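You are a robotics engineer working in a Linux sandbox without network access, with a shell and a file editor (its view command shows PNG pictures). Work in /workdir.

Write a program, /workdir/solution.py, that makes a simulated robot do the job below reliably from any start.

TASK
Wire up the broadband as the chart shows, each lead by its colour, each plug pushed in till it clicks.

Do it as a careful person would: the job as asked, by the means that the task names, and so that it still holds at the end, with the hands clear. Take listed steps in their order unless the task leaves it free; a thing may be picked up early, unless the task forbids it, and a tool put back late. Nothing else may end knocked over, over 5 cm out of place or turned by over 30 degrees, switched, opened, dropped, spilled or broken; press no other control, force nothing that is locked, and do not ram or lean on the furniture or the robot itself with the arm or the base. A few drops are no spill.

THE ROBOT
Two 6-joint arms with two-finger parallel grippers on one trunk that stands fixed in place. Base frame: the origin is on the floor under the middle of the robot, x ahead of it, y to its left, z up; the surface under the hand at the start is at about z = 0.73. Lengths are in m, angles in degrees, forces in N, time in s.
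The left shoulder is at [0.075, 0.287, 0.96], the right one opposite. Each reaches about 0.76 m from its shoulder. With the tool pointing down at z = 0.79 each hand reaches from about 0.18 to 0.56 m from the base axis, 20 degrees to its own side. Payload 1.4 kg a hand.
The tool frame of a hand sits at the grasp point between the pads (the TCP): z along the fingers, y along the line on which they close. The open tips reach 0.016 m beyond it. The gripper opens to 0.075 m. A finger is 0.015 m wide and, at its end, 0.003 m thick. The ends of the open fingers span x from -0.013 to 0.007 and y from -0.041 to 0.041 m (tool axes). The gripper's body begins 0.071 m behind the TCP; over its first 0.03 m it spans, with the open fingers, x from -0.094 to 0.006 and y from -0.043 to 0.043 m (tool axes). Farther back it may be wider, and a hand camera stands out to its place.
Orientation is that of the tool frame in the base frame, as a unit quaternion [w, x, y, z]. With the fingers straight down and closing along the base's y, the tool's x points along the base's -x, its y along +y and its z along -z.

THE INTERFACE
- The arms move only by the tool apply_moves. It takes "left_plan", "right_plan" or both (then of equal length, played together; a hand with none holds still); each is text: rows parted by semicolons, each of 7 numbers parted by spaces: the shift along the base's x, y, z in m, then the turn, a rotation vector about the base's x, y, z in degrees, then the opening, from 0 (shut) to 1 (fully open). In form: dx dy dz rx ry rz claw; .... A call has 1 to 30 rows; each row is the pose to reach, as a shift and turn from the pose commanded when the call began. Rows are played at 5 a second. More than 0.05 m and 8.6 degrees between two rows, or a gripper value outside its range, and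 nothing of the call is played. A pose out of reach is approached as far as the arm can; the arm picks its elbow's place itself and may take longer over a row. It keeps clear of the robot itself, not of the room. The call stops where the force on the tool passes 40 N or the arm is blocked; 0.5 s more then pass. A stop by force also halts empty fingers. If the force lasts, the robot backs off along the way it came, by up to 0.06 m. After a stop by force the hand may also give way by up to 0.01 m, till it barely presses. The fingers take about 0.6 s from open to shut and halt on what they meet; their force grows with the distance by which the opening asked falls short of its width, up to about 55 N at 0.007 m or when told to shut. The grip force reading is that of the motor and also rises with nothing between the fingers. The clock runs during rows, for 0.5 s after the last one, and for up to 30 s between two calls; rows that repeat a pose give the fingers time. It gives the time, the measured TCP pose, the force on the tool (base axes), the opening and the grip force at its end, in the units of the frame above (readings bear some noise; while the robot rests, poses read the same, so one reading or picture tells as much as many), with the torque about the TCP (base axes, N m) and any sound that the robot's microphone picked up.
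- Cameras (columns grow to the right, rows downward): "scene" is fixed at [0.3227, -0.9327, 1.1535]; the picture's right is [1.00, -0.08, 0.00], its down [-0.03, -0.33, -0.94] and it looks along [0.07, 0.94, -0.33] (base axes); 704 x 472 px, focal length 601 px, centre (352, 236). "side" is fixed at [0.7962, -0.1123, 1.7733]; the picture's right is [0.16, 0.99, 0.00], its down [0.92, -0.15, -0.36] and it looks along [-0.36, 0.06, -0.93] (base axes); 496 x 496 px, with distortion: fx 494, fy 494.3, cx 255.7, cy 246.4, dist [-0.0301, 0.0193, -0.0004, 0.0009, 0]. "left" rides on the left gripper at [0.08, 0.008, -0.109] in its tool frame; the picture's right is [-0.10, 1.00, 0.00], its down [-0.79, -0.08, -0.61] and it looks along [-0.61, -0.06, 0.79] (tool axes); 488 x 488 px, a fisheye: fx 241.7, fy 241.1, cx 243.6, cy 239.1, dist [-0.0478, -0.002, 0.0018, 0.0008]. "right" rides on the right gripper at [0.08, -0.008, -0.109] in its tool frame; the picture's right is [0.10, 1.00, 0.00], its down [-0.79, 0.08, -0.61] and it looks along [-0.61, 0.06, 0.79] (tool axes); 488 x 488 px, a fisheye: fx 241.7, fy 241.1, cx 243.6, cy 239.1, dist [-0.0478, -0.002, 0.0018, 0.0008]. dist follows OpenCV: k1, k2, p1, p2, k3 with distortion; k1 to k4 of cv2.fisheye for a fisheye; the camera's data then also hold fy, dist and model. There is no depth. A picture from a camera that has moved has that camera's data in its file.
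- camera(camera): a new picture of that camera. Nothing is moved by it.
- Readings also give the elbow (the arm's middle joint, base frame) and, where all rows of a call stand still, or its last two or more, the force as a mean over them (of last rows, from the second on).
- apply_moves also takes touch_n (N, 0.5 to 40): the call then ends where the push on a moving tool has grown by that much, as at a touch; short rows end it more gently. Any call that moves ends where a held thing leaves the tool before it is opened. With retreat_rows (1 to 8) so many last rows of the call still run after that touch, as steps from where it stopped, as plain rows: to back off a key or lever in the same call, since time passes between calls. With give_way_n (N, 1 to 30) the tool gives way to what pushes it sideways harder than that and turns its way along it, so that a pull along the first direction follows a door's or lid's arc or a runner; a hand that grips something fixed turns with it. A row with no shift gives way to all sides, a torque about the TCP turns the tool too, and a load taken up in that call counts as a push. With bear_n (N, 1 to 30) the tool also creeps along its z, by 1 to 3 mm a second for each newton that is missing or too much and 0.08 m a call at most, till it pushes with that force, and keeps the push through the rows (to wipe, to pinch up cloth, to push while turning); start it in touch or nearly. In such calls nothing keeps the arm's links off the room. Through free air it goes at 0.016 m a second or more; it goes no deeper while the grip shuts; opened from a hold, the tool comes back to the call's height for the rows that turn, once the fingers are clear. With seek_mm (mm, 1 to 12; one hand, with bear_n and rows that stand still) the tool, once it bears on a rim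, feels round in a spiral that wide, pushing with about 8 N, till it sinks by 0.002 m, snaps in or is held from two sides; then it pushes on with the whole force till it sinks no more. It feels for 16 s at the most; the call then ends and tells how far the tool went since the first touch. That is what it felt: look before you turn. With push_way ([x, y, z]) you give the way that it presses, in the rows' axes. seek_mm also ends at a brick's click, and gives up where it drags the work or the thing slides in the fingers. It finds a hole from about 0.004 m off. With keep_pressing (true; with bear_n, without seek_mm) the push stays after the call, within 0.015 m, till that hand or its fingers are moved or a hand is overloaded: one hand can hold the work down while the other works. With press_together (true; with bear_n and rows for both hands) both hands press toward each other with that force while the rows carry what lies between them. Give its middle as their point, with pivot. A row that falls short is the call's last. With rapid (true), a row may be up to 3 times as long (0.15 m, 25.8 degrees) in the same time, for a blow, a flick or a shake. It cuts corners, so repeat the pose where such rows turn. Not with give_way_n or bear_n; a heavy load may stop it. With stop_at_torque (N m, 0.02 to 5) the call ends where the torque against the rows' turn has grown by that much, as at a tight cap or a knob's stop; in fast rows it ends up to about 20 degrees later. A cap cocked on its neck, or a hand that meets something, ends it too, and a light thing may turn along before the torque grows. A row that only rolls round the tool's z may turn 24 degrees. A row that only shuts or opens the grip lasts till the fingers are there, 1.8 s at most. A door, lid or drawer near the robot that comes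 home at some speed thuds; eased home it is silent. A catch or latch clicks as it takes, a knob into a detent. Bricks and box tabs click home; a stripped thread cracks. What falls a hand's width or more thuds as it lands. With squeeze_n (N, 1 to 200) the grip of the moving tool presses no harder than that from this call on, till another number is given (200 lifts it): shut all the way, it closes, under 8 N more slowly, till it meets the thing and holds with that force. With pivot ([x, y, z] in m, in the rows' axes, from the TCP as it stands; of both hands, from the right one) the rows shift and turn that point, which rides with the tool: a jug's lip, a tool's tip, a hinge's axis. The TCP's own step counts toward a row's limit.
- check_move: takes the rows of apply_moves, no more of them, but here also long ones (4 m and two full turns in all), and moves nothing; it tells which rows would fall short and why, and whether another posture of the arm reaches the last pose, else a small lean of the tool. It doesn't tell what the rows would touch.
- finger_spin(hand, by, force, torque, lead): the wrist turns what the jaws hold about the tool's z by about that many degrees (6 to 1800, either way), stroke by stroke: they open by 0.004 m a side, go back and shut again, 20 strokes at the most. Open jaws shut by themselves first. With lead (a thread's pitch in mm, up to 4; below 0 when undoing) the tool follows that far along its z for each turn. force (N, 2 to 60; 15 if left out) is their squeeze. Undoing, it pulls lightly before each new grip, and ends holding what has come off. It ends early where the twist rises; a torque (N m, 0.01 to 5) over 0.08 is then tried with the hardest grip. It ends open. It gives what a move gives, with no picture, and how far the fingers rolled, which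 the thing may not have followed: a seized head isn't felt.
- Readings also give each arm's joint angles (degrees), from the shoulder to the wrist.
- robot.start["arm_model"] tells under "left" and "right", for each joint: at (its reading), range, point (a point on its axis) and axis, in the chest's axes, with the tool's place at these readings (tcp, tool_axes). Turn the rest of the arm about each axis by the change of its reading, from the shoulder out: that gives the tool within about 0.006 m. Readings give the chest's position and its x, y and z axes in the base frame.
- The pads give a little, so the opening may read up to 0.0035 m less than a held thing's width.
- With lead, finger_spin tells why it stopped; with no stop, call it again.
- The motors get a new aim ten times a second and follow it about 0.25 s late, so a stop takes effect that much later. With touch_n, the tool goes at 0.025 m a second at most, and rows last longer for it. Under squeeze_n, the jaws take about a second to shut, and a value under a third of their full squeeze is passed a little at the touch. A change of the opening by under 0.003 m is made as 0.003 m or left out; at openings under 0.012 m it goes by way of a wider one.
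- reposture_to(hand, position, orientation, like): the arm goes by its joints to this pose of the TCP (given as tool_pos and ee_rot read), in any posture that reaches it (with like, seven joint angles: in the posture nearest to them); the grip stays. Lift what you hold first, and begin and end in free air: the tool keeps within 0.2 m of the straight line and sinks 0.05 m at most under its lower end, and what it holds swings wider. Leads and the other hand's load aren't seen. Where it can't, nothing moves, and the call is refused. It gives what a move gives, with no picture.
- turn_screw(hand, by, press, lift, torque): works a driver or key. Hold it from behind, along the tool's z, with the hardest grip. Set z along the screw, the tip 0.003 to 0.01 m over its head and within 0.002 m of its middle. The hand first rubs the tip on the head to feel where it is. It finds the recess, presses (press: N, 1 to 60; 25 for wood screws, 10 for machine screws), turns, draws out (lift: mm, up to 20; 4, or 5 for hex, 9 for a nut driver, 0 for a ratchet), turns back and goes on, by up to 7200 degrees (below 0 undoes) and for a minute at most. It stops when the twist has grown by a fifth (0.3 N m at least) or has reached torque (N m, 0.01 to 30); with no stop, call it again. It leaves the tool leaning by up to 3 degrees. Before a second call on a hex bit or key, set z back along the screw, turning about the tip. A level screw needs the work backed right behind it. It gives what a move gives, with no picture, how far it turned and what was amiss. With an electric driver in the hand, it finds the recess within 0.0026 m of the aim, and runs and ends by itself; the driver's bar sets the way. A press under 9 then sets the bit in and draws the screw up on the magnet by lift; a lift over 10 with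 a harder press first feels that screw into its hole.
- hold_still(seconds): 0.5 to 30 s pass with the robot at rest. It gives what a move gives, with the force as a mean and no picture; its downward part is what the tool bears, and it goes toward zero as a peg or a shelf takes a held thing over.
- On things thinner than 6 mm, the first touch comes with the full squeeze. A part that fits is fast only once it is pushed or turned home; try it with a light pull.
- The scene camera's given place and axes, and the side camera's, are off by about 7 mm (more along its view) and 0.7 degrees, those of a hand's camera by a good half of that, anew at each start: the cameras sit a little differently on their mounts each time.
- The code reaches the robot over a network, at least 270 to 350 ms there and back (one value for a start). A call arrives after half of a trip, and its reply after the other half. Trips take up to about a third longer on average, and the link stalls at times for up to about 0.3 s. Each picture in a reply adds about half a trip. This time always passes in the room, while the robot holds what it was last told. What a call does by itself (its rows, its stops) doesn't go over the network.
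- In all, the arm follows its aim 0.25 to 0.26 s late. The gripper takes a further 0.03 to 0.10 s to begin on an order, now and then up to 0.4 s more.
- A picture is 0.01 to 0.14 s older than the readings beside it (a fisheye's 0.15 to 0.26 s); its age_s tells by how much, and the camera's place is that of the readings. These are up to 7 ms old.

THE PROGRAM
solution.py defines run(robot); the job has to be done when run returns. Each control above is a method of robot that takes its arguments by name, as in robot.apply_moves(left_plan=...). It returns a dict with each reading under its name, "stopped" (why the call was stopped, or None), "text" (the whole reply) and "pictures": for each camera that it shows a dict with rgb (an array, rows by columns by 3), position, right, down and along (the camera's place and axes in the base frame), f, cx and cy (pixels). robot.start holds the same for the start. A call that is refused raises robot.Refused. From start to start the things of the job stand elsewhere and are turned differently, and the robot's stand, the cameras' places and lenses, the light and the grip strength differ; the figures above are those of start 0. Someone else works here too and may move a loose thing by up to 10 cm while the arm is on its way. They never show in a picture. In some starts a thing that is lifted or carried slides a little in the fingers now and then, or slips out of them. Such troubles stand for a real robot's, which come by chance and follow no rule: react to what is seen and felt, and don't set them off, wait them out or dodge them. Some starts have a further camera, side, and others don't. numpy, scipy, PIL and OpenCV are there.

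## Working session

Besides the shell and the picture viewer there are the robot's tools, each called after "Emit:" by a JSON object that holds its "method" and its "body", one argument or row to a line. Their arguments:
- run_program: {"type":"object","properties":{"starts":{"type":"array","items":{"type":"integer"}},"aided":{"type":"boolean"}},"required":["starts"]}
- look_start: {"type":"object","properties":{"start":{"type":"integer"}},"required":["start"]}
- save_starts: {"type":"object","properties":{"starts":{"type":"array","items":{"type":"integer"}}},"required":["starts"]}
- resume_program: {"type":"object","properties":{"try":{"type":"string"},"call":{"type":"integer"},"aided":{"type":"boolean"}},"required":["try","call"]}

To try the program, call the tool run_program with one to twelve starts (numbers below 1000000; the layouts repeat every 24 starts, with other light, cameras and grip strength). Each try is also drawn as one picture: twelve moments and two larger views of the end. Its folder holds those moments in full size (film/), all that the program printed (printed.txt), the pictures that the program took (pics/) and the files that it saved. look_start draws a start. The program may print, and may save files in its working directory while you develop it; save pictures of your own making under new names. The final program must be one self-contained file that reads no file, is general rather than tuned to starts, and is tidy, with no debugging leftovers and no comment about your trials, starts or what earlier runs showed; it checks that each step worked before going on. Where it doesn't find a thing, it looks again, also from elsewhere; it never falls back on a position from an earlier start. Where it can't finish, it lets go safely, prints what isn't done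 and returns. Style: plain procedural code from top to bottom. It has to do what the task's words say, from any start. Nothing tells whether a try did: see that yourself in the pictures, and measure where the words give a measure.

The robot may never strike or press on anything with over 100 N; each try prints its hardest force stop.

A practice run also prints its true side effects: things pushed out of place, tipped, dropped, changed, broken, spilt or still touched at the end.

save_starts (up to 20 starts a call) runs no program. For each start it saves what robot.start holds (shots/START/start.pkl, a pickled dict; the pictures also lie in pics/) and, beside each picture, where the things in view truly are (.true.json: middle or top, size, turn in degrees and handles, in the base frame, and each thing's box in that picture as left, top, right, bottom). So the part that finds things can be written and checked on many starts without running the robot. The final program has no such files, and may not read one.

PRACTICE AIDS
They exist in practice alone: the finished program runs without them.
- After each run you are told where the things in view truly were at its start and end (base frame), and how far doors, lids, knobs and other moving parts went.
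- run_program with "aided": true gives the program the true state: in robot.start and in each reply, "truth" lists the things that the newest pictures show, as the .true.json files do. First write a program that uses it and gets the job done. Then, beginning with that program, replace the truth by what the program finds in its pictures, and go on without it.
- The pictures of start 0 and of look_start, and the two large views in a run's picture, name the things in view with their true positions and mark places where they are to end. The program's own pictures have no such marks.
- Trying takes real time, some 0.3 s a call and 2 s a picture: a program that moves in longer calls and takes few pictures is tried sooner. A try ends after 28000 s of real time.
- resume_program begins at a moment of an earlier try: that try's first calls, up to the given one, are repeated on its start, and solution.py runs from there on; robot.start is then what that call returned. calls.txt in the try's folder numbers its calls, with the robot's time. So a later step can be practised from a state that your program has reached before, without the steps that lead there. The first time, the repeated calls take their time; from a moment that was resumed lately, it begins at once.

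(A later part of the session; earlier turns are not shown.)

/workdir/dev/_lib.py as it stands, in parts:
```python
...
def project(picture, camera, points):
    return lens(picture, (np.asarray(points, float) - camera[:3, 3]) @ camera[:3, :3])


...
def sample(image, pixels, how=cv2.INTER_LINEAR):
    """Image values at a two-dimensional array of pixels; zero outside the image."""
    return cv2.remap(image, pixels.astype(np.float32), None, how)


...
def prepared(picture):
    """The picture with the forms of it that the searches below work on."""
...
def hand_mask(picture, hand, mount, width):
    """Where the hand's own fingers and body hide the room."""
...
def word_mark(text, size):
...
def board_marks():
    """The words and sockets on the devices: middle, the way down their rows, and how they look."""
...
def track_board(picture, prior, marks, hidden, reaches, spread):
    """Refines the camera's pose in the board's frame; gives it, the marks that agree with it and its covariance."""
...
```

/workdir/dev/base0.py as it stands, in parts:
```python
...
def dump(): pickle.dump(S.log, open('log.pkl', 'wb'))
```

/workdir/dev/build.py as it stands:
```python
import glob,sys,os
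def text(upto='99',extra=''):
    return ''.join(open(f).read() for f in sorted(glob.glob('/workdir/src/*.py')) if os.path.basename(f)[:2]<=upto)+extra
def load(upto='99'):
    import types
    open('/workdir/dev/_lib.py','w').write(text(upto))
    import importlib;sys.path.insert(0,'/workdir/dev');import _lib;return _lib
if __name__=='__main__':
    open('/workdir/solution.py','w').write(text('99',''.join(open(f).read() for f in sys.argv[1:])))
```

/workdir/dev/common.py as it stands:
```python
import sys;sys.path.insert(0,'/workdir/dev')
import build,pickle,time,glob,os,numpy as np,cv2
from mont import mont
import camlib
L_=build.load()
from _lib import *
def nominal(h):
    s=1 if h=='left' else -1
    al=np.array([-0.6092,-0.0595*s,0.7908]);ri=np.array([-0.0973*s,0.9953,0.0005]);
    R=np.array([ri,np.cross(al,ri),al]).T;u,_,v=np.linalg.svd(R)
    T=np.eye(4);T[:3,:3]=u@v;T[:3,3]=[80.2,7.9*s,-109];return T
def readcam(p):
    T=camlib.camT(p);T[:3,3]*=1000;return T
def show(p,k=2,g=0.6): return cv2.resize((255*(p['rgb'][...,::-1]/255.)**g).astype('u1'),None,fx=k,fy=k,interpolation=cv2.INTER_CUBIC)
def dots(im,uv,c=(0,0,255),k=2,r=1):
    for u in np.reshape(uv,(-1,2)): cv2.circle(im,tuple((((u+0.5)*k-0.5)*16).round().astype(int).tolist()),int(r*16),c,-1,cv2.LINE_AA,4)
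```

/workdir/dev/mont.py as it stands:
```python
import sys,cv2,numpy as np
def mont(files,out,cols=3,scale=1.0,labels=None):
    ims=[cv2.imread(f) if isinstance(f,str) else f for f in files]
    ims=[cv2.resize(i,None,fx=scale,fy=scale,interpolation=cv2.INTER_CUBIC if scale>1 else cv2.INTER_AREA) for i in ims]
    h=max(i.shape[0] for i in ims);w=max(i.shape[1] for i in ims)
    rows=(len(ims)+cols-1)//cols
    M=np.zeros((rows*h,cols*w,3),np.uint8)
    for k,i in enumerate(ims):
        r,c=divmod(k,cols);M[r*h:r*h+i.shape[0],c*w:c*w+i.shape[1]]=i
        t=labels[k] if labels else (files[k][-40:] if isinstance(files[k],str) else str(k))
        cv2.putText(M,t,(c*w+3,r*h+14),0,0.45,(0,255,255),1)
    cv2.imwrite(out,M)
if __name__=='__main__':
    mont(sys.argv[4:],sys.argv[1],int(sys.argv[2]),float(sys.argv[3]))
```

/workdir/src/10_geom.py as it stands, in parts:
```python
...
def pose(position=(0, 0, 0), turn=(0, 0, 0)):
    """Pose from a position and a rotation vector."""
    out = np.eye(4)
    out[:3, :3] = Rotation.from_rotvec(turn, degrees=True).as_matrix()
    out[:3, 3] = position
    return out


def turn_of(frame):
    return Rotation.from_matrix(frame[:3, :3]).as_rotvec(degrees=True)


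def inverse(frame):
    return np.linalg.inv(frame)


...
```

```bash
cd /workdir; cat > src/02_board.py <<'E'
# The board and its devices as rounded boxes: x from, x to, y from, y to, z from, z to, edge radius.
BOXES = {
    'board': (-2.2, 197.5, -405, 405, 0, 12, 0),
    'TELEPHONE': (0, 119, 262.5, 377.5, 12.4, 74, 5.5),
    'ROUTER': (0, 129.3, 49.8, 240.2, 12.4, 74, 5.5),
    'FIBRE': (102, 191.6, -87, 22.2, 12.2, 74, 3.6),
    'DRIVE': (0, 129.3, -232.4, -118.3, 12.2, 74, 4.2),
    'BACKUP': (0, 126.3, -377.2, -263, 12.8, 74, 3.6),
}
DARK_DEVICES = ('TELEPHONE', 'ROUTER', 'DRIVE')
# Sockets by device and label: kind and y. All are at one height.
SOCKETS = {
    ('TELEPHONE', 'LINE'): ('RJ45', 320, 46),
    ('ROUTER', 'PHONE'): ('RJ45', 203, 46),
    ('ROUTER', 'WAN'): ('RJ45', 145, 46),
    ('ROUTER', 'LAN'): ('RJ45', 87, 46),
    ('FIBRE', 'LAN'): ('RJ45', -5.3, 46),
    ('FIBRE', 'POWER'): ('barrel', -59.3, 46),
    ('DRIVE', 'LAN'): ('RJ45', -147.2, 46),
    ('DRIVE', 'USB'): ('USB-C', -203.2, 46),
    ('BACKUP', '12 V'): ('barrel', -292, 46),
    ('BACKUP', 'USB'): ('USB-A', -348, 46),
}
HOLES = {'RJ45': (12.6, 9.0), 'barrel': (6.6, 6.6), 'USB-C': (9.4, 3.6), 'USB-A': (13, 5.5)}
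# Printed words: device, face, text, y, z on a front or x on a top, and type size.
PRINT = [(d, 'front', t, y+0.2, 63.4, 11.5) for (d, t), (k, y, z) in SOCKETS.items()] + [
    (d, 'top', t, y+0.2, BOXES[d][0] + 11.3, {'PHONE': 11.8, 'POWER': 11.4}.get(t, 14.5)) for (d, t), (k, y, z) in SOCKETS.items()] + [
    ('TELEPHONE', 'top', 'TELEPHONE', 320.2, 35.6, 11.7), ('ROUTER', 'top', 'ROUTER', 145.1, 35.6, 17.2), ('FIBRE', 'top', 'FIBRE', -31.7, 137.6, 21.4),
    ('DRIVE', 'top', 'DRIVE', -175.1, 35.6, 21.6), ('BACKUP', 'top', 'BACKUP', -319.9, 35.6, 16.8)]
E
cat > dev/tex.py <<'E'
from common import *
import _lib as lib
from scipy.optimize import minimize_scalar
DB=pickle.load(open('dev/DB.pkl','rb'))
marks=board_marks();acc=[[0,0] for m in marks];R=0.25
for d in DB:
    p=prepared(d['pic']);hid=hand_mask(p,d['h'],d['M'],d['w']);T=d['T'].copy();T[:3,3]/=float(os.environ.get('SC',1))
    d['T'],d['n'],cov=track_board(p,T,marks,hid,(5,2),[15,15,15,3,3,3]);d['cov']=cov
    clear=cv2.erode((p['inside']&~hid).astype('f4'),np.ones((7,7)))
    for ix,pix,lk in p['debug'][0]:
        mid,down,look=marks[ix];u,v=((np.arange(2*n+9)-(n+4))*R for n in look.shape[::-1])
        px=project(p,d['T'],mid+u[None,:,None]*np.array([0,-1,0])+v[:,None,None]*down)
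        if sample(clear,px).min()<0.99 or lk<0.7: continue
        sc=np.linalg.norm(px[1,0]-px[0,0])*np.linalg.norm(px[0,1]-px[0,0])/R/R
        g=sample(p['grey'],px,cv2.INTER_CUBIC);g=(g-g.mean())/g.std();w=sc**4
        acc[ix][0]+=g*w;acc[ix][1]+=w
pickle.dump(DB,open('dev/DB.pkl','wb'))
ims=[]
for ix,(a,w) in enumerate(acc):
    g=(a/w).astype('f4');look=marks[ix][2]
    def sc(look,sg):
        t=cv2.GaussianBlur(cv2.resize(np.pad(look,12),None,fx=2,fy=2,interpolation=cv2.INTER_CUBIC),(0,0),sg);return np.abs(cv2.matchTemplate(t,g,cv2.TM_CCOEFF_NORMED)).max()
    if ix<len(PRINT):
        pr=PRINT[ix];ss=np.arange(0.9,1.1,0.005)*pr[5];v=[sc(word_mark(pr[2],s),2.5) for s in ss];print(pr[:3],round(ss[np.argmax(v)],2),round(max(v),3))
    im=cv2.resize(((g-g.min())/np.ptp(g)*255).astype('u1'),None,fx=1.2 if ix<25 else 3,fy=1.2 if ix<25 else 3,interpolation=cv2.INTER_CUBIC);ims.append(cv2.cvtColor(im,cv2.COLOR_GRAY2BGR))
    if ix>=25:
        c=np.array(g.shape)//2;lv=(g[c[0],c[1]]+g[2].mean())/2
        if ix<29: print(np.round(g[c[0]-4:c[0]+5].mean(0)[4:20],1),(g[c[0]-4:c[0]+5].mean(0)[:c[1]].argmax()-c[1])*R,(g[c[0]-4:c[0]+5].mean(0)[c[1]:].argmax())*R,(g[:c[0],c[1]].argmax()-c[0])*R,g[c[0]:,c[1]].argmax()*R)
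        else: print(list(SOCKETS)[ix-25],(g[c[0]]<lv).sum()*R,(g[:,c[1]]<lv).sum()*R)
mont(ims,'view/a.png',5,1,['']*40)
E
SC=1.011 python dev/tex.py
```

```text
('TELEPHONE', 'front', 'LINE') 11.5 0.97
('ROUTER', 'front', 'PHONE') 11.1 0.963
('ROUTER', 'front', 'WAN') 11.16 0.953
('ROUTER', 'front', 'LAN') 11.44 0.973
('FIBRE', 'front', 'LAN') 11.5 0.942
('FIBRE', 'front', 'POWER') 10.92 0.96
('DRIVE', 'front', 'LAN') 11.44 0.959
('DRIVE', 'front', 'USB') 11.04 0.952
('BACKUP', 'front', '12 V') 11.1 0.959
('BACKUP', 'front', 'USB') 11.1 0.947
('TELEPHONE', 'top', 'LINE') 14.07 0.884
('ROUTER', 'top', 'PHONE') 11.45 0.866
('ROUTER', 'top', 'WAN') 13.99 0.916
('ROUTER', 'top', 'LAN') 14.28 0.913
('FIBRE', 'top', 'LAN') 14.07 0.845
('FIBRE', 'top', 'POWER') 10.72 0.8
('DRIVE', 'top', 'LAN') 14.07 0.818
('DRIVE', 'top', 'USB') 13.49 0.854
('BACKUP', 'top', '12 V') 13.63 0.909
('BACKUP', 'top', 'USB') 13.49 0.881
('TELEPHONE', 'top', 'TELEPHONE') 11.47 0.81
('ROUTER', 'top', 'ROUTER') 16.86 0.85
('FIBRE', 'top', 'FIBRE') 20.76 0.692
('DRIVE', 'top', 'DRIVE') 21.06 0.84
('BACKUP', 'top', 'BACKUP') 16.21 0.813
[-0.4 -0.4 -0.4 -0.5 -0.5 -0.5 -0.5 -0.5 -0.3  0.1  0.7  1.3  1.7  1.9  1.7  1.3] -7.0 6.75 -4.75 5.0
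[-0.6 -0.6 -0.6 -0.6 -0.6 -0.6 -0.6 -0.5 -0.4 -0.1  0.4  0.9  1.3  1.6  1.6  1.4] -6.75 7.0 -4.75 5.0
[-0.4 -0.4 -0.4 -0.4 -0.4 -0.5 -0.5 -0.4 -0.3 -0.1  0.4  1.   1.5  1.8  1.8  1.4] -7.0 7.0 -4.75 5.0
[-0.4 -0.4 -0.4 -0.4 -0.3 -0.3 -0.2 -0.1  0.1  0.4  0.7  1.1  1.4  1.6  1.6  1.4] -7.0 7.0 -5.0 5.0
('FIBRE', 'LAN') 13.25 9.25
('FIBRE', 'POWER') 7.0 6.75
('DRIVE', 'LAN') 12.5 8.5
('DRIVE', 'USB') 9.5 3.0
('BACKUP', '12 V') 6.5 6.5
('BACKUP', 'USB') 13.5 6.0
```

View /workdir/view/a.png

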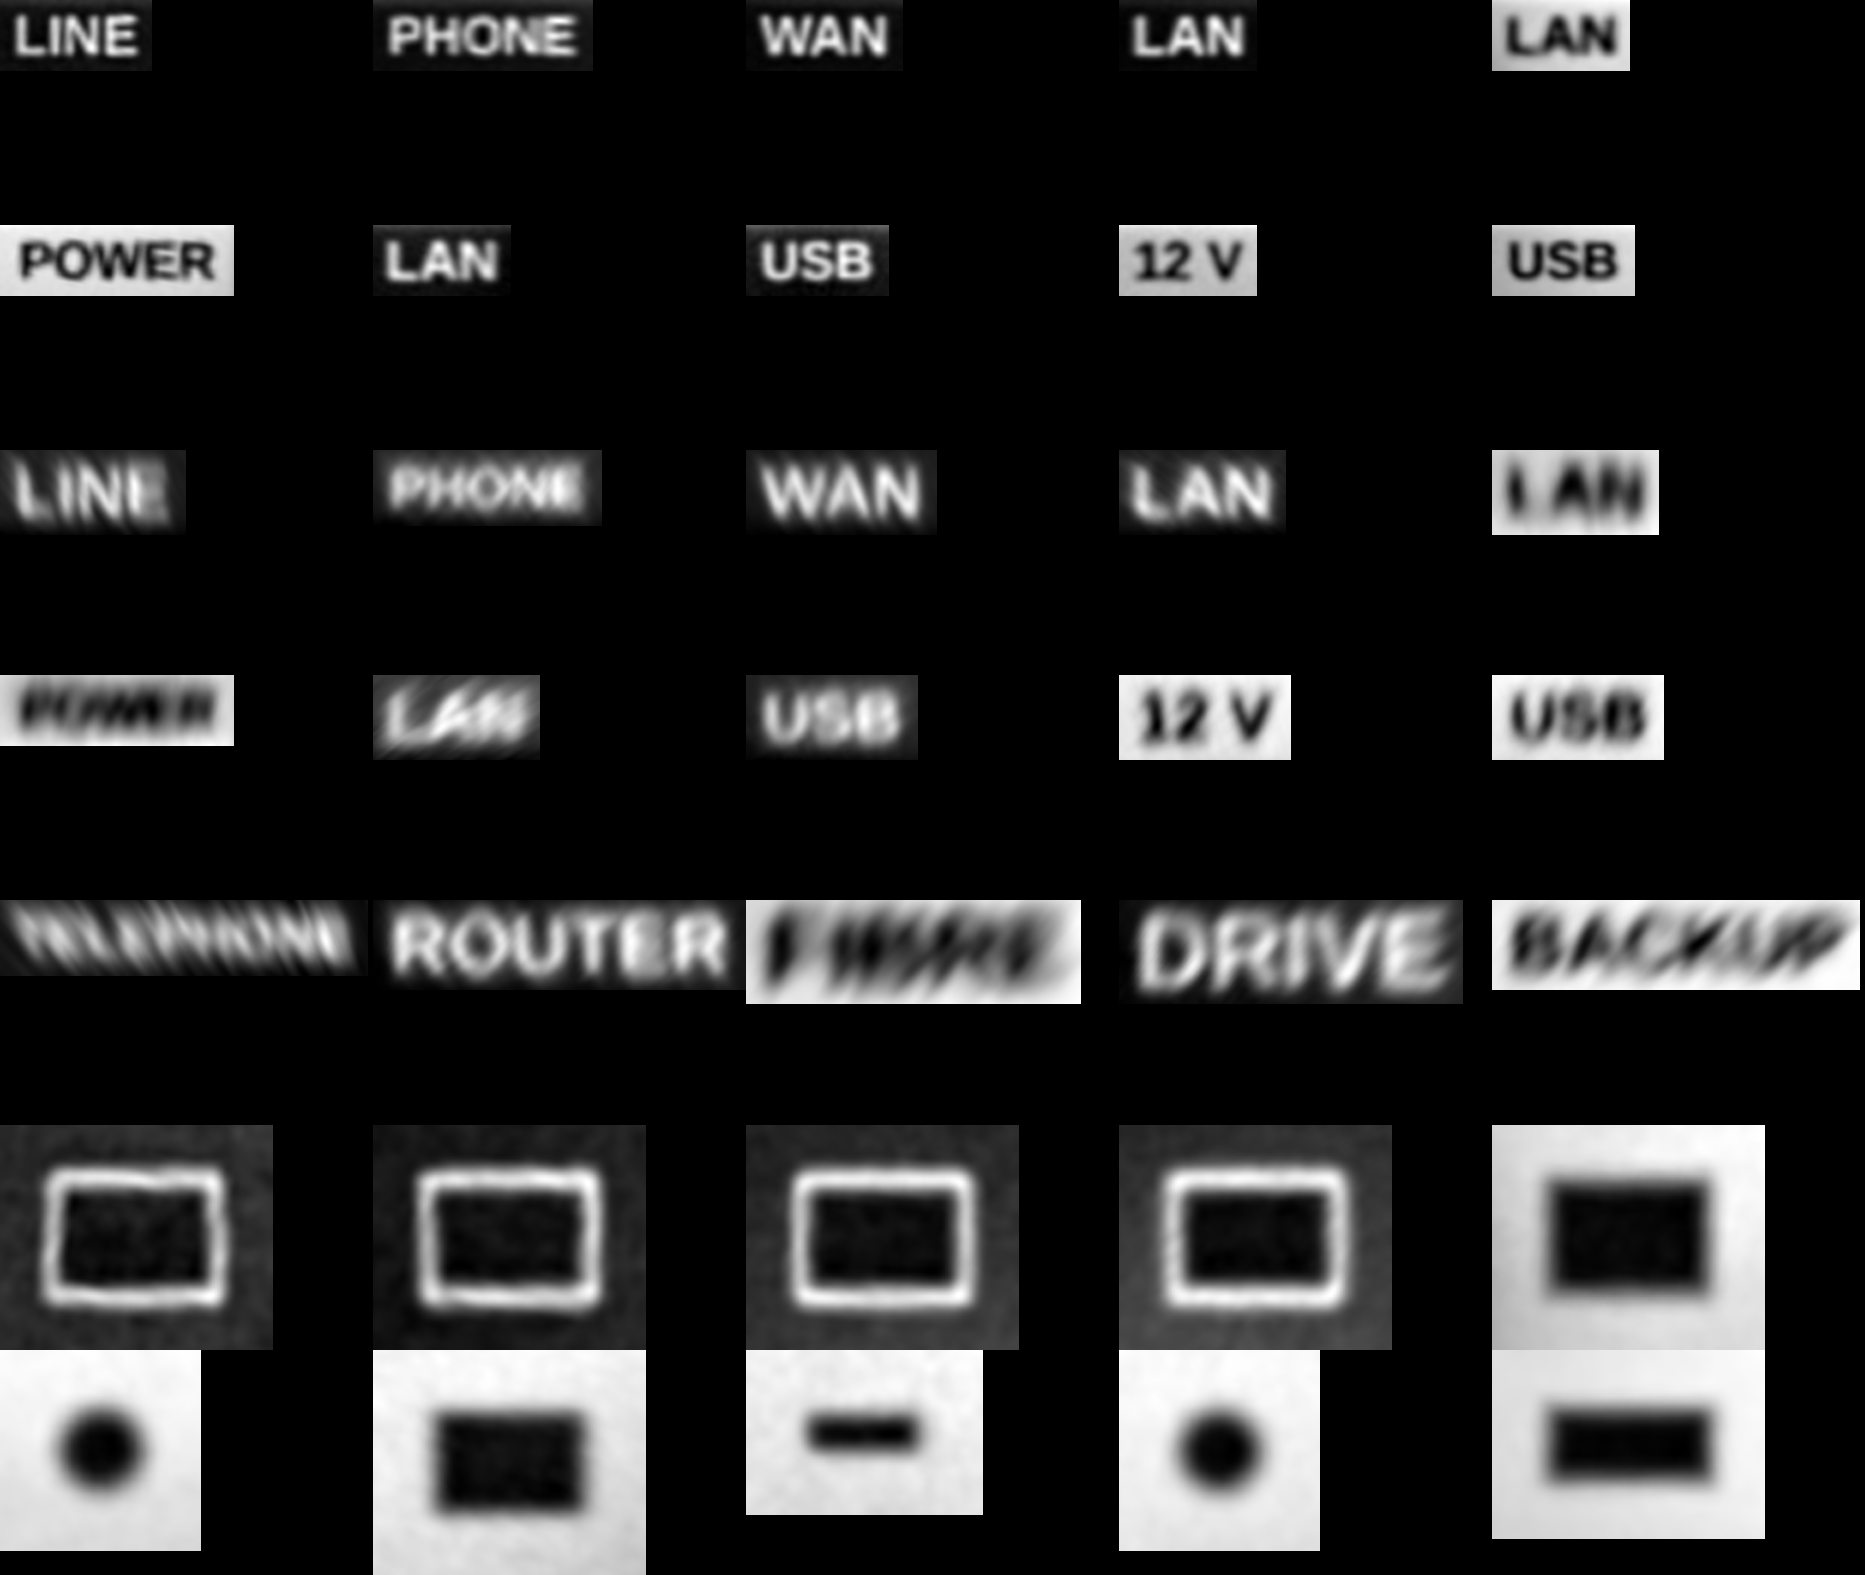

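```bash
cd /workdir; python - <<'E'
s=open('src/02_board.py').read()
i=s.index('HOLES =')
s=s[:i]+'''HOLES = {'RJ45': (12.9, 8.9), 'barrel': (6.7, 6.7), 'USB-C': (9.4, 3.4), 'USB-A': (13.3, 5.9)}
# Printed words: device, face, text, y, z on a front or x on a top, and type size.
PRINT = [(d, 'front', t, y+0.2, 63.4, {'LINE':11.45,'LAN':11.45,'POWER':10.9}.get(t,11.1)) for (d, t), (k, y, z) in SOCKETS.items()] + [
    (d, 'top', t, y+0.2, BOXES[d][0] + 11.3, {'PHONE': 11.4, 'POWER': 10.7,'USB':13.5,'12 V':13.6}.get(t, 14.1)) for (d, t), (k, y, z) in SOCKETS.items()] + [
    ('TELEPHONE', 'top', 'TELEPHONE', 320.2, 35.6, 11.45), ('ROUTER', 'top', 'ROUTER', 145.1, 35.6, 16.85), ('FIBRE', 'top', 'FIBRE', -31.7, 137.6, 20.8),
    ('DRIVE', 'top', 'DRIVE', -175.1, 35.6, 21.05), ('BACKUP', 'top', 'BACKUP', -319.9, 35.6, 16.2)]
'''
open('src/02_board.py','w').write(s)
E
python dev/tex.py > /dev/null
cat > dev/arm.py <<'E'
from common import *
from scipy.optimize import least_squares
DB=pickle.load(open('dev/DB.pkl','rb'))
def fk(m,q):
    T=np.eye(4)
    for a,p,d in zip(m['axis'],m['point'],np.array(q)-m['at']):
        p=np.array(p)*1000;T=T@pose(p,np.array(a)*d)@pose(-p)
    E=pose(np.array(m['tcp'])*1000);E[:3,:3]=np.array(m['tool_axes']).T;u,_,v=np.linalg.svd(E[:3,:3]);E[:3,:3]=u@v
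    return pose([0,0,960])@T@E
for run in sorted({d['run'] for d in DB}):
    st=pickle.load(open('shots/%s/start.pkl'%run.split('start')[1],'rb'))
    D=[d for d in DB if d['run']==run and d['n']>5]
    def res(v,full=False):
        B=pose([v[0],v[1],730],[0,0,v[2]]);out=[]
        for d in D:
            h=d['h'];o=np.insert(v[3:9] if h=='left' else v[9:15],2,0);q=np.array(d['r'][h+'_joint angles']);m=st['arm_model'][h]
            tool=d['C']@inverse(d['M']);pred=fk(m,q+o)@inverse(fk(m,q))@tool;true=B@d['T']@inverse(d['M'])
            out.append(np.r_[true[:3,3]-pred[:3,3],turn_of(true@inverse(pred))])
        out=np.array(out)
        return out if full else np.r_[(out*[1,1,1,3,3,3]).ravel(),v[3:]*0.3]
    v=least_squares(res,np.r_[560,-40,np.zeros(13)]).x;r=res(v,True)
    print(run,v[:3].round(1),v[3:9].round(1),v[9:].round(1));print('   rms',r.std(0).round(2),'max',np.abs(r).max(0).round(1))
    v0=v.copy();v0[3:]=0;r0=res(v0,True)
    for h in('left','right'): 
        k=[d['h']==h for d in D];print('   raw',h,r0[k].mean(0).round(1),r0[k].std(0).round(1))
    if run=='005_start4':
        for d,x in list(zip(D,r))[6:18]: print('      ',d['r']['left_tool_pos'],x.round(1),np.sqrt(np.diag(d['cov'])).round(2))
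E
python dev/arm.py
```

```text
005_start4 [560.5 -45.4  -2.1] [ 2.6 -0.1 -0.5 -2.6  1.7 -1.1] [-1.9 -0.2  0.5  1.6  0.6  5.6]
   rms [0.76 0.92 1.03 0.21 0.17 0.15] max [2.4 2.7 4.9 0.6 0.5 0.4]
   raw left [  3.1 -19.6   8.7   0.4  -3.4  -2.5] [6.5 3.7 1.9 0.8 0.2 0.4]
   raw right [ -4.1 -13.3  -3.9   2.4   1.5  -6.7] [6.7 4.1 1.2 1.1 0.8 0.5]
       [0.4192, 0.2026, 0.8998] [-0.1  0.7  1.2 -0.2 -0.2  0.1] [0.46 0.37 0.58 0.05 0.15 0.07]
       [0.4601, 0.201, 0.8315] [-0.   0.6  1.2 -0.2 -0.2  0. ] [0.39 0.3  0.41 0.05 0.13 0.08]
       [0.5165, 0.2012, 0.7915] [-0.5 -1.3  0.8 -0.1  0.1 -0.1] [0.21 0.2  0.23 0.04 0.12 0.07]
       [0.5081, 0.2, 0.7971] [-0.3 -1.2  0.8 -0.   0.4  0. ] [0.25 0.22 0.3  0.04 0.15 0.09]
       [0.5201, 0.2002, 0.8219] [ 0.4  0.8  0.8 -0.1 -0.1  0.1] [0.23 0.17 0.22 0.05 0.11 0.05]
       [0.4813, 0.1977, 0.9304] [-0.8  1.1  0.9 -0.2  0.   0. ] [0.37 0.25 0.33 0.04 0.11 0.06]
       [0.4208, 0.1092, 0.9023] [ 1.2  0.9  1.2 -0.1 -0.2  0.1] [0.37 0.33 0.46 0.04 0.12 0.06]
       [0.4579, 0.1056, 0.8306] [ 0.1 -0.4  1.  -0.1 -0.3 -0.3] [0.24 0.31 0.31 0.03 0.09 0.06]
       [0.5181, 0.1105, 0.7909] [-0.4 -0.7  0.8 -0.1  0.  -0.1] [0.21 0.19 0.21 0.03 0.1  0.05]
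       [0.5075, 0.1097, 0.7958] [-0.4 -0.7  0.2  0.   0.3 -0.1] [0.2  0.2  0.27 0.04 0.13 0.07]
       [0.5196, 0.1116, 0.8216] [ 1.3  0.8  0.4 -0.1 -0.2  0. ] [0.17 0.16 0.25 0.04 0.11 0.04]
       [0.4813, 0.1099, 0.9309] [-0.   1.2  0.8 -0.  -0.  -0. ] [0.3  0.22 0.28 0.03 0.09 0.05]
006_start1 [ 557.8 -100.    -2.5] [ 2.4 -0.5  0.2 -3.4  0.3  0.7] [-3.2 -0.1  0.7  1.7 -2.5 -2.2]
   rms [0.38 0.71 1.09 0.26 0.15 0.12] max [0.7 1.2 1.9 0.4 0.3 0.2]
   raw left [  4.  -22.2   8.4  -1.9  -3.4  -1.7] [5.7 2.6 1.4 0.7 0.2 0.1]
   raw right [ -6.7 -19.2  -5.5   0.4   2.5  -0.1] [4.8 3.9 1.2 1.  0.5 0.1]
006_start10 [566.5  78.3   0.9] [-1.4 -0.  -0.1 -0.8 -1.4 -0. ] [ 0.  -0.9  0.8 -3.4 -1.9  0.6]
   rms [0.55 0.64 1.2  0.26 0.07 0.15] max [1.2 1.  1.9 0.4 0.2 0.4]
   raw left [ 6.1  5.   1.4 -1.4 -0.4  0.7] [1.5 0.3 1.4 0.1 0.3 0.1]
   raw right [ 8.1  8.5  7.3  2.7 -2.9  0.6] [2.1 2.1 1.8 0.6 0.7 0.2]
006_start11 [560.  -18.4   1.4] [-0.8 -0.3  0.5  1.1  1.1 -1.2] [ 1.7 -0.4  0.2 -1.7  0.6 -0.7]
   rms [0.46 0.61 0.98 0.19 0.09 0.12] max [1.  1.  2.1 0.3 0.2 0.2]
   raw left [-2.7 12.  -1.8  2.   0.7  0.2] [3.3 1.9 0.8 0.5 0.4 0.1]
   raw right [ 3.3 11.7  5.1 -0.4 -2.   2. ] [3.  1.8 0.4 0.4 0.1 0.1]
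006_start12 [565.6 -59.8   1.7] [-2.2 -0.   0.2  1.4  0.2 -1.1] [ 0.7 -0.4 -0.  -2.8 -3.4  1.7]
   rms [0.88 0.82 0.88 0.15 0.13 0.11] max [1.9 1.5 1.5 0.3 0.3 0.2]
   raw left [ 0.4 19.6 -2.8  1.3  1.3  1.3] [4.4 2.1 0.5 0.5 0.4 0.1]
   raw right [ 7.1 18.6  6.9  4.4 -2.1  1.1] [5.3 2.4 1.8 0.6 1.  0.1]
006_start19 [511.7 -71.7   1.2] [-1.4 -0.   0.5  0.7 -0.7  0.1] [ 1.  -0.7  0.8 -2.3 -0.2 -0.7]
   rms [0.3  0.77 1.26 0.3  0.09 0.1 ] max [0.7 1.4 1.9 0.5 0.3 0.2]
   raw left [-1.6 10.3 -3.3 -0.2  1.2  1.2] [3.  2.1 1.4 0.5 0.1 0.1]
   raw right [ 3.1  8.5  4.7  0.3 -2.2  1.7] [2.5 1.1 1.2 0.3 0.2 0.1]
006_start7 [552.2   4.2  -1.2] [ 0.7  0.   0.1 -0.  -1.7  5.8] [-1.1 -0.5  1.2  2.   1.3 -2. ]
   rms [0.31 0.72 0.83 0.24 0.08 0.11] max [0.5 1.2 1.5 0.4 0.2 0.3]
   raw left [ -4.3 -13.6  -0.6  -4.4   0.6   3.4] [2.5 1.3 1.3 0.4 0.3 0.2]
   raw right [-11.2 -16.3  -5.1  -2.7   2.2   0. ] [3.8 4.1 0.3 0.9 0.5 0.2]
```

```bash
cd /workdir; ls; ls src dev runs; wc -l src/*.py dev/*.py; cat src/00_head.py src/01_const.py src/02_board.py
```

```text
dev
pics
runs
shots
solution.py
src
start0
view
dev:
DB.pkl
P.pkl
_lib.py
arm.py
ba.py
base0.py
build.py
camlib.py
common.py
g1.py
grip.pkl
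gripba.py
gripba2.py
mont.py
t_board.py
tex.py

runs:
002_start1
004_start4
005_start4
006_start1
006_start10
006_start11
006_start12
006_start19
006_start7

src:
00_head.py
01_const.py
02_board.py
03_font.py
10_geom.py
20_hand.py
30_board.py
   12 src/00_head.py
   14 src/01_const.py
   29 src/02_board.py
   26 src/03_font.py
  115 src/10_geom.py
   70 src/20_hand.py
  177 src/30_board.py
  443 dev/_lib.py
   27 dev/arm.py
   63 dev/ba.py
   29 dev/base0.py
    9 dev/build.py
   43 dev/camlib.py
   16 dev/common.py
    9 dev/g1.py
   28 dev/gripba.py
   71 dev/gripba2.py
   14 dev/mont.py
   30 dev/t_board.py
   30 dev/tex.py
 1255 total
"""Wires up the broadband: five leads, ten plugs, each pushed home in the socket that the chart gives it.

Lengths are in mm, angles in degrees and poses are 4 x 4 matrices. The arms' readings are some degrees off, so
every picture of a hand camera is matched with a model of the board that carries the devices, and all aiming
is done in the board's frame: x into the sockets, y to the left, z up, the origin on the table.
"""
import itertools

import cv2
import numpy as np
from scipy.spatial.transform import Rotation

# The hand, in its tool frame. Of each pair the second entry is the finger on the robot's outer side.
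SIDE = {'left': 1, 'right': -1}
LENS_RADIUS = 250
FINGER_TIP = 15.1
FINGER_HEIGHTS = (12, 0, -13, -26, -40, -50, -60)
FINGER_THICKNESS = ((2.63, 4.72, 7.31, 13.0, 18.8, 23.3, 25.2), (3.89, 5.9, 8.39, 13.9, 19.7, 23.7, 23.8))
FINGER_GAP = (0.31, 1.41)
FINGER_FRONT = ((-13.0, 10), (-23.4, -5), (-32.6, -20), (-42.4, -35))
WRIST_X, WRIST_RADIUS = -41.0, 27.8
HAND_BODY = [[x, y, z] for x in (8, -60) for y in (-48, 48) for z in (-62, -95)]
HAND_WRIST = [[-35, y, z] for y in (-30, 30) for z in (-90, -150)]

BOARD_NEAR = (560, -40, 730)
GRID = 0.5
# The board and its devices as rounded boxes: x from, x to, y from, y to, z from, z to, edge radius.
BOXES = {
    'board': (-2.2, 197.5, -405, 405, 0, 12, 0),
    'TELEPHONE': (0, 119, 262.5, 377.5, 12.4, 74, 5.5),
    'ROUTER': (0, 129.3, 49.8, 240.2, 12.4, 74, 5.5),
    'FIBRE': (102, 191.6, -87, 22.2, 12.2, 74, 3.6),
    'DRIVE': (0, 129.3, -232.4, -118.3, 12.2, 74, 4.2),
    'BACKUP': (0, 126.3, -377.2, -263, 12.8, 74, 3.6),
}
DARK_DEVICES = ('TELEPHONE', 'ROUTER', 'DRIVE')
# Sockets by device and label: kind and y. All are at one height.
SOCKETS = {
    ('TELEPHONE', 'LINE'): ('RJ45', 320, 46),
    ('ROUTER', 'PHONE'): ('RJ45', 203, 46),
    ('ROUTER', 'WAN'): ('RJ45', 145, 46),
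    ('ROUTER', 'LAN'): ('RJ45', 87, 46),
    ('FIBRE', 'LAN'): ('RJ45', -5.3, 46),
    ('FIBRE', 'POWER'): ('barrel', -59.3, 46),
    ('DRIVE', 'LAN'): ('RJ45', -147.2, 46),
    ('DRIVE', 'USB'): ('USB-C', -203.2, 46),
    ('BACKUP', '12 V'): ('barrel', -292, 46),
    ('BACKUP', 'USB'): ('USB-A', -348, 46),
}
HOLES = {'RJ45': (12.9, 8.9), 'barrel': (6.7, 6.7), 'USB-C': (9.4, 3.4), 'USB-A': (13.3, 5.9)}
# Printed words: device, face, text, y, z on a front or x on a top, and type size.
PRINT = [(d, 'front', t, y+0.2, 63.4, {'LINE':11.45,'LAN':11.45,'POWER':10.9}.get(t,11.1)) for (d, t), (k, y, z) in SOCKETS.items()] + [
    (d, 'top', t, y+0.2, BOXES[d][0] + 11.3, {'PHONE': 11.4, 'POWER': 10.7,'USB':13.5,'12 V':13.6}.get(t, 14.1)) for (d, t), (k, y, z) in SOCKETS.items()] + [
    ('TELEPHONE', 'top', 'TELEPHONE', 320.2, 35.6, 11.45), ('ROUTER', 'top', 'ROUTER', 145.1, 35.6, 16.85), ('FIBRE', 'top', 'FIBRE', -31.7, 137.6, 20.8),
    ('DRIVE', 'top', 'DRIVE', -175.1, 35.6, 21.05), ('BACKUP', 'top', 'BACKUP', -319.9, 35.6, 16.2)]
```

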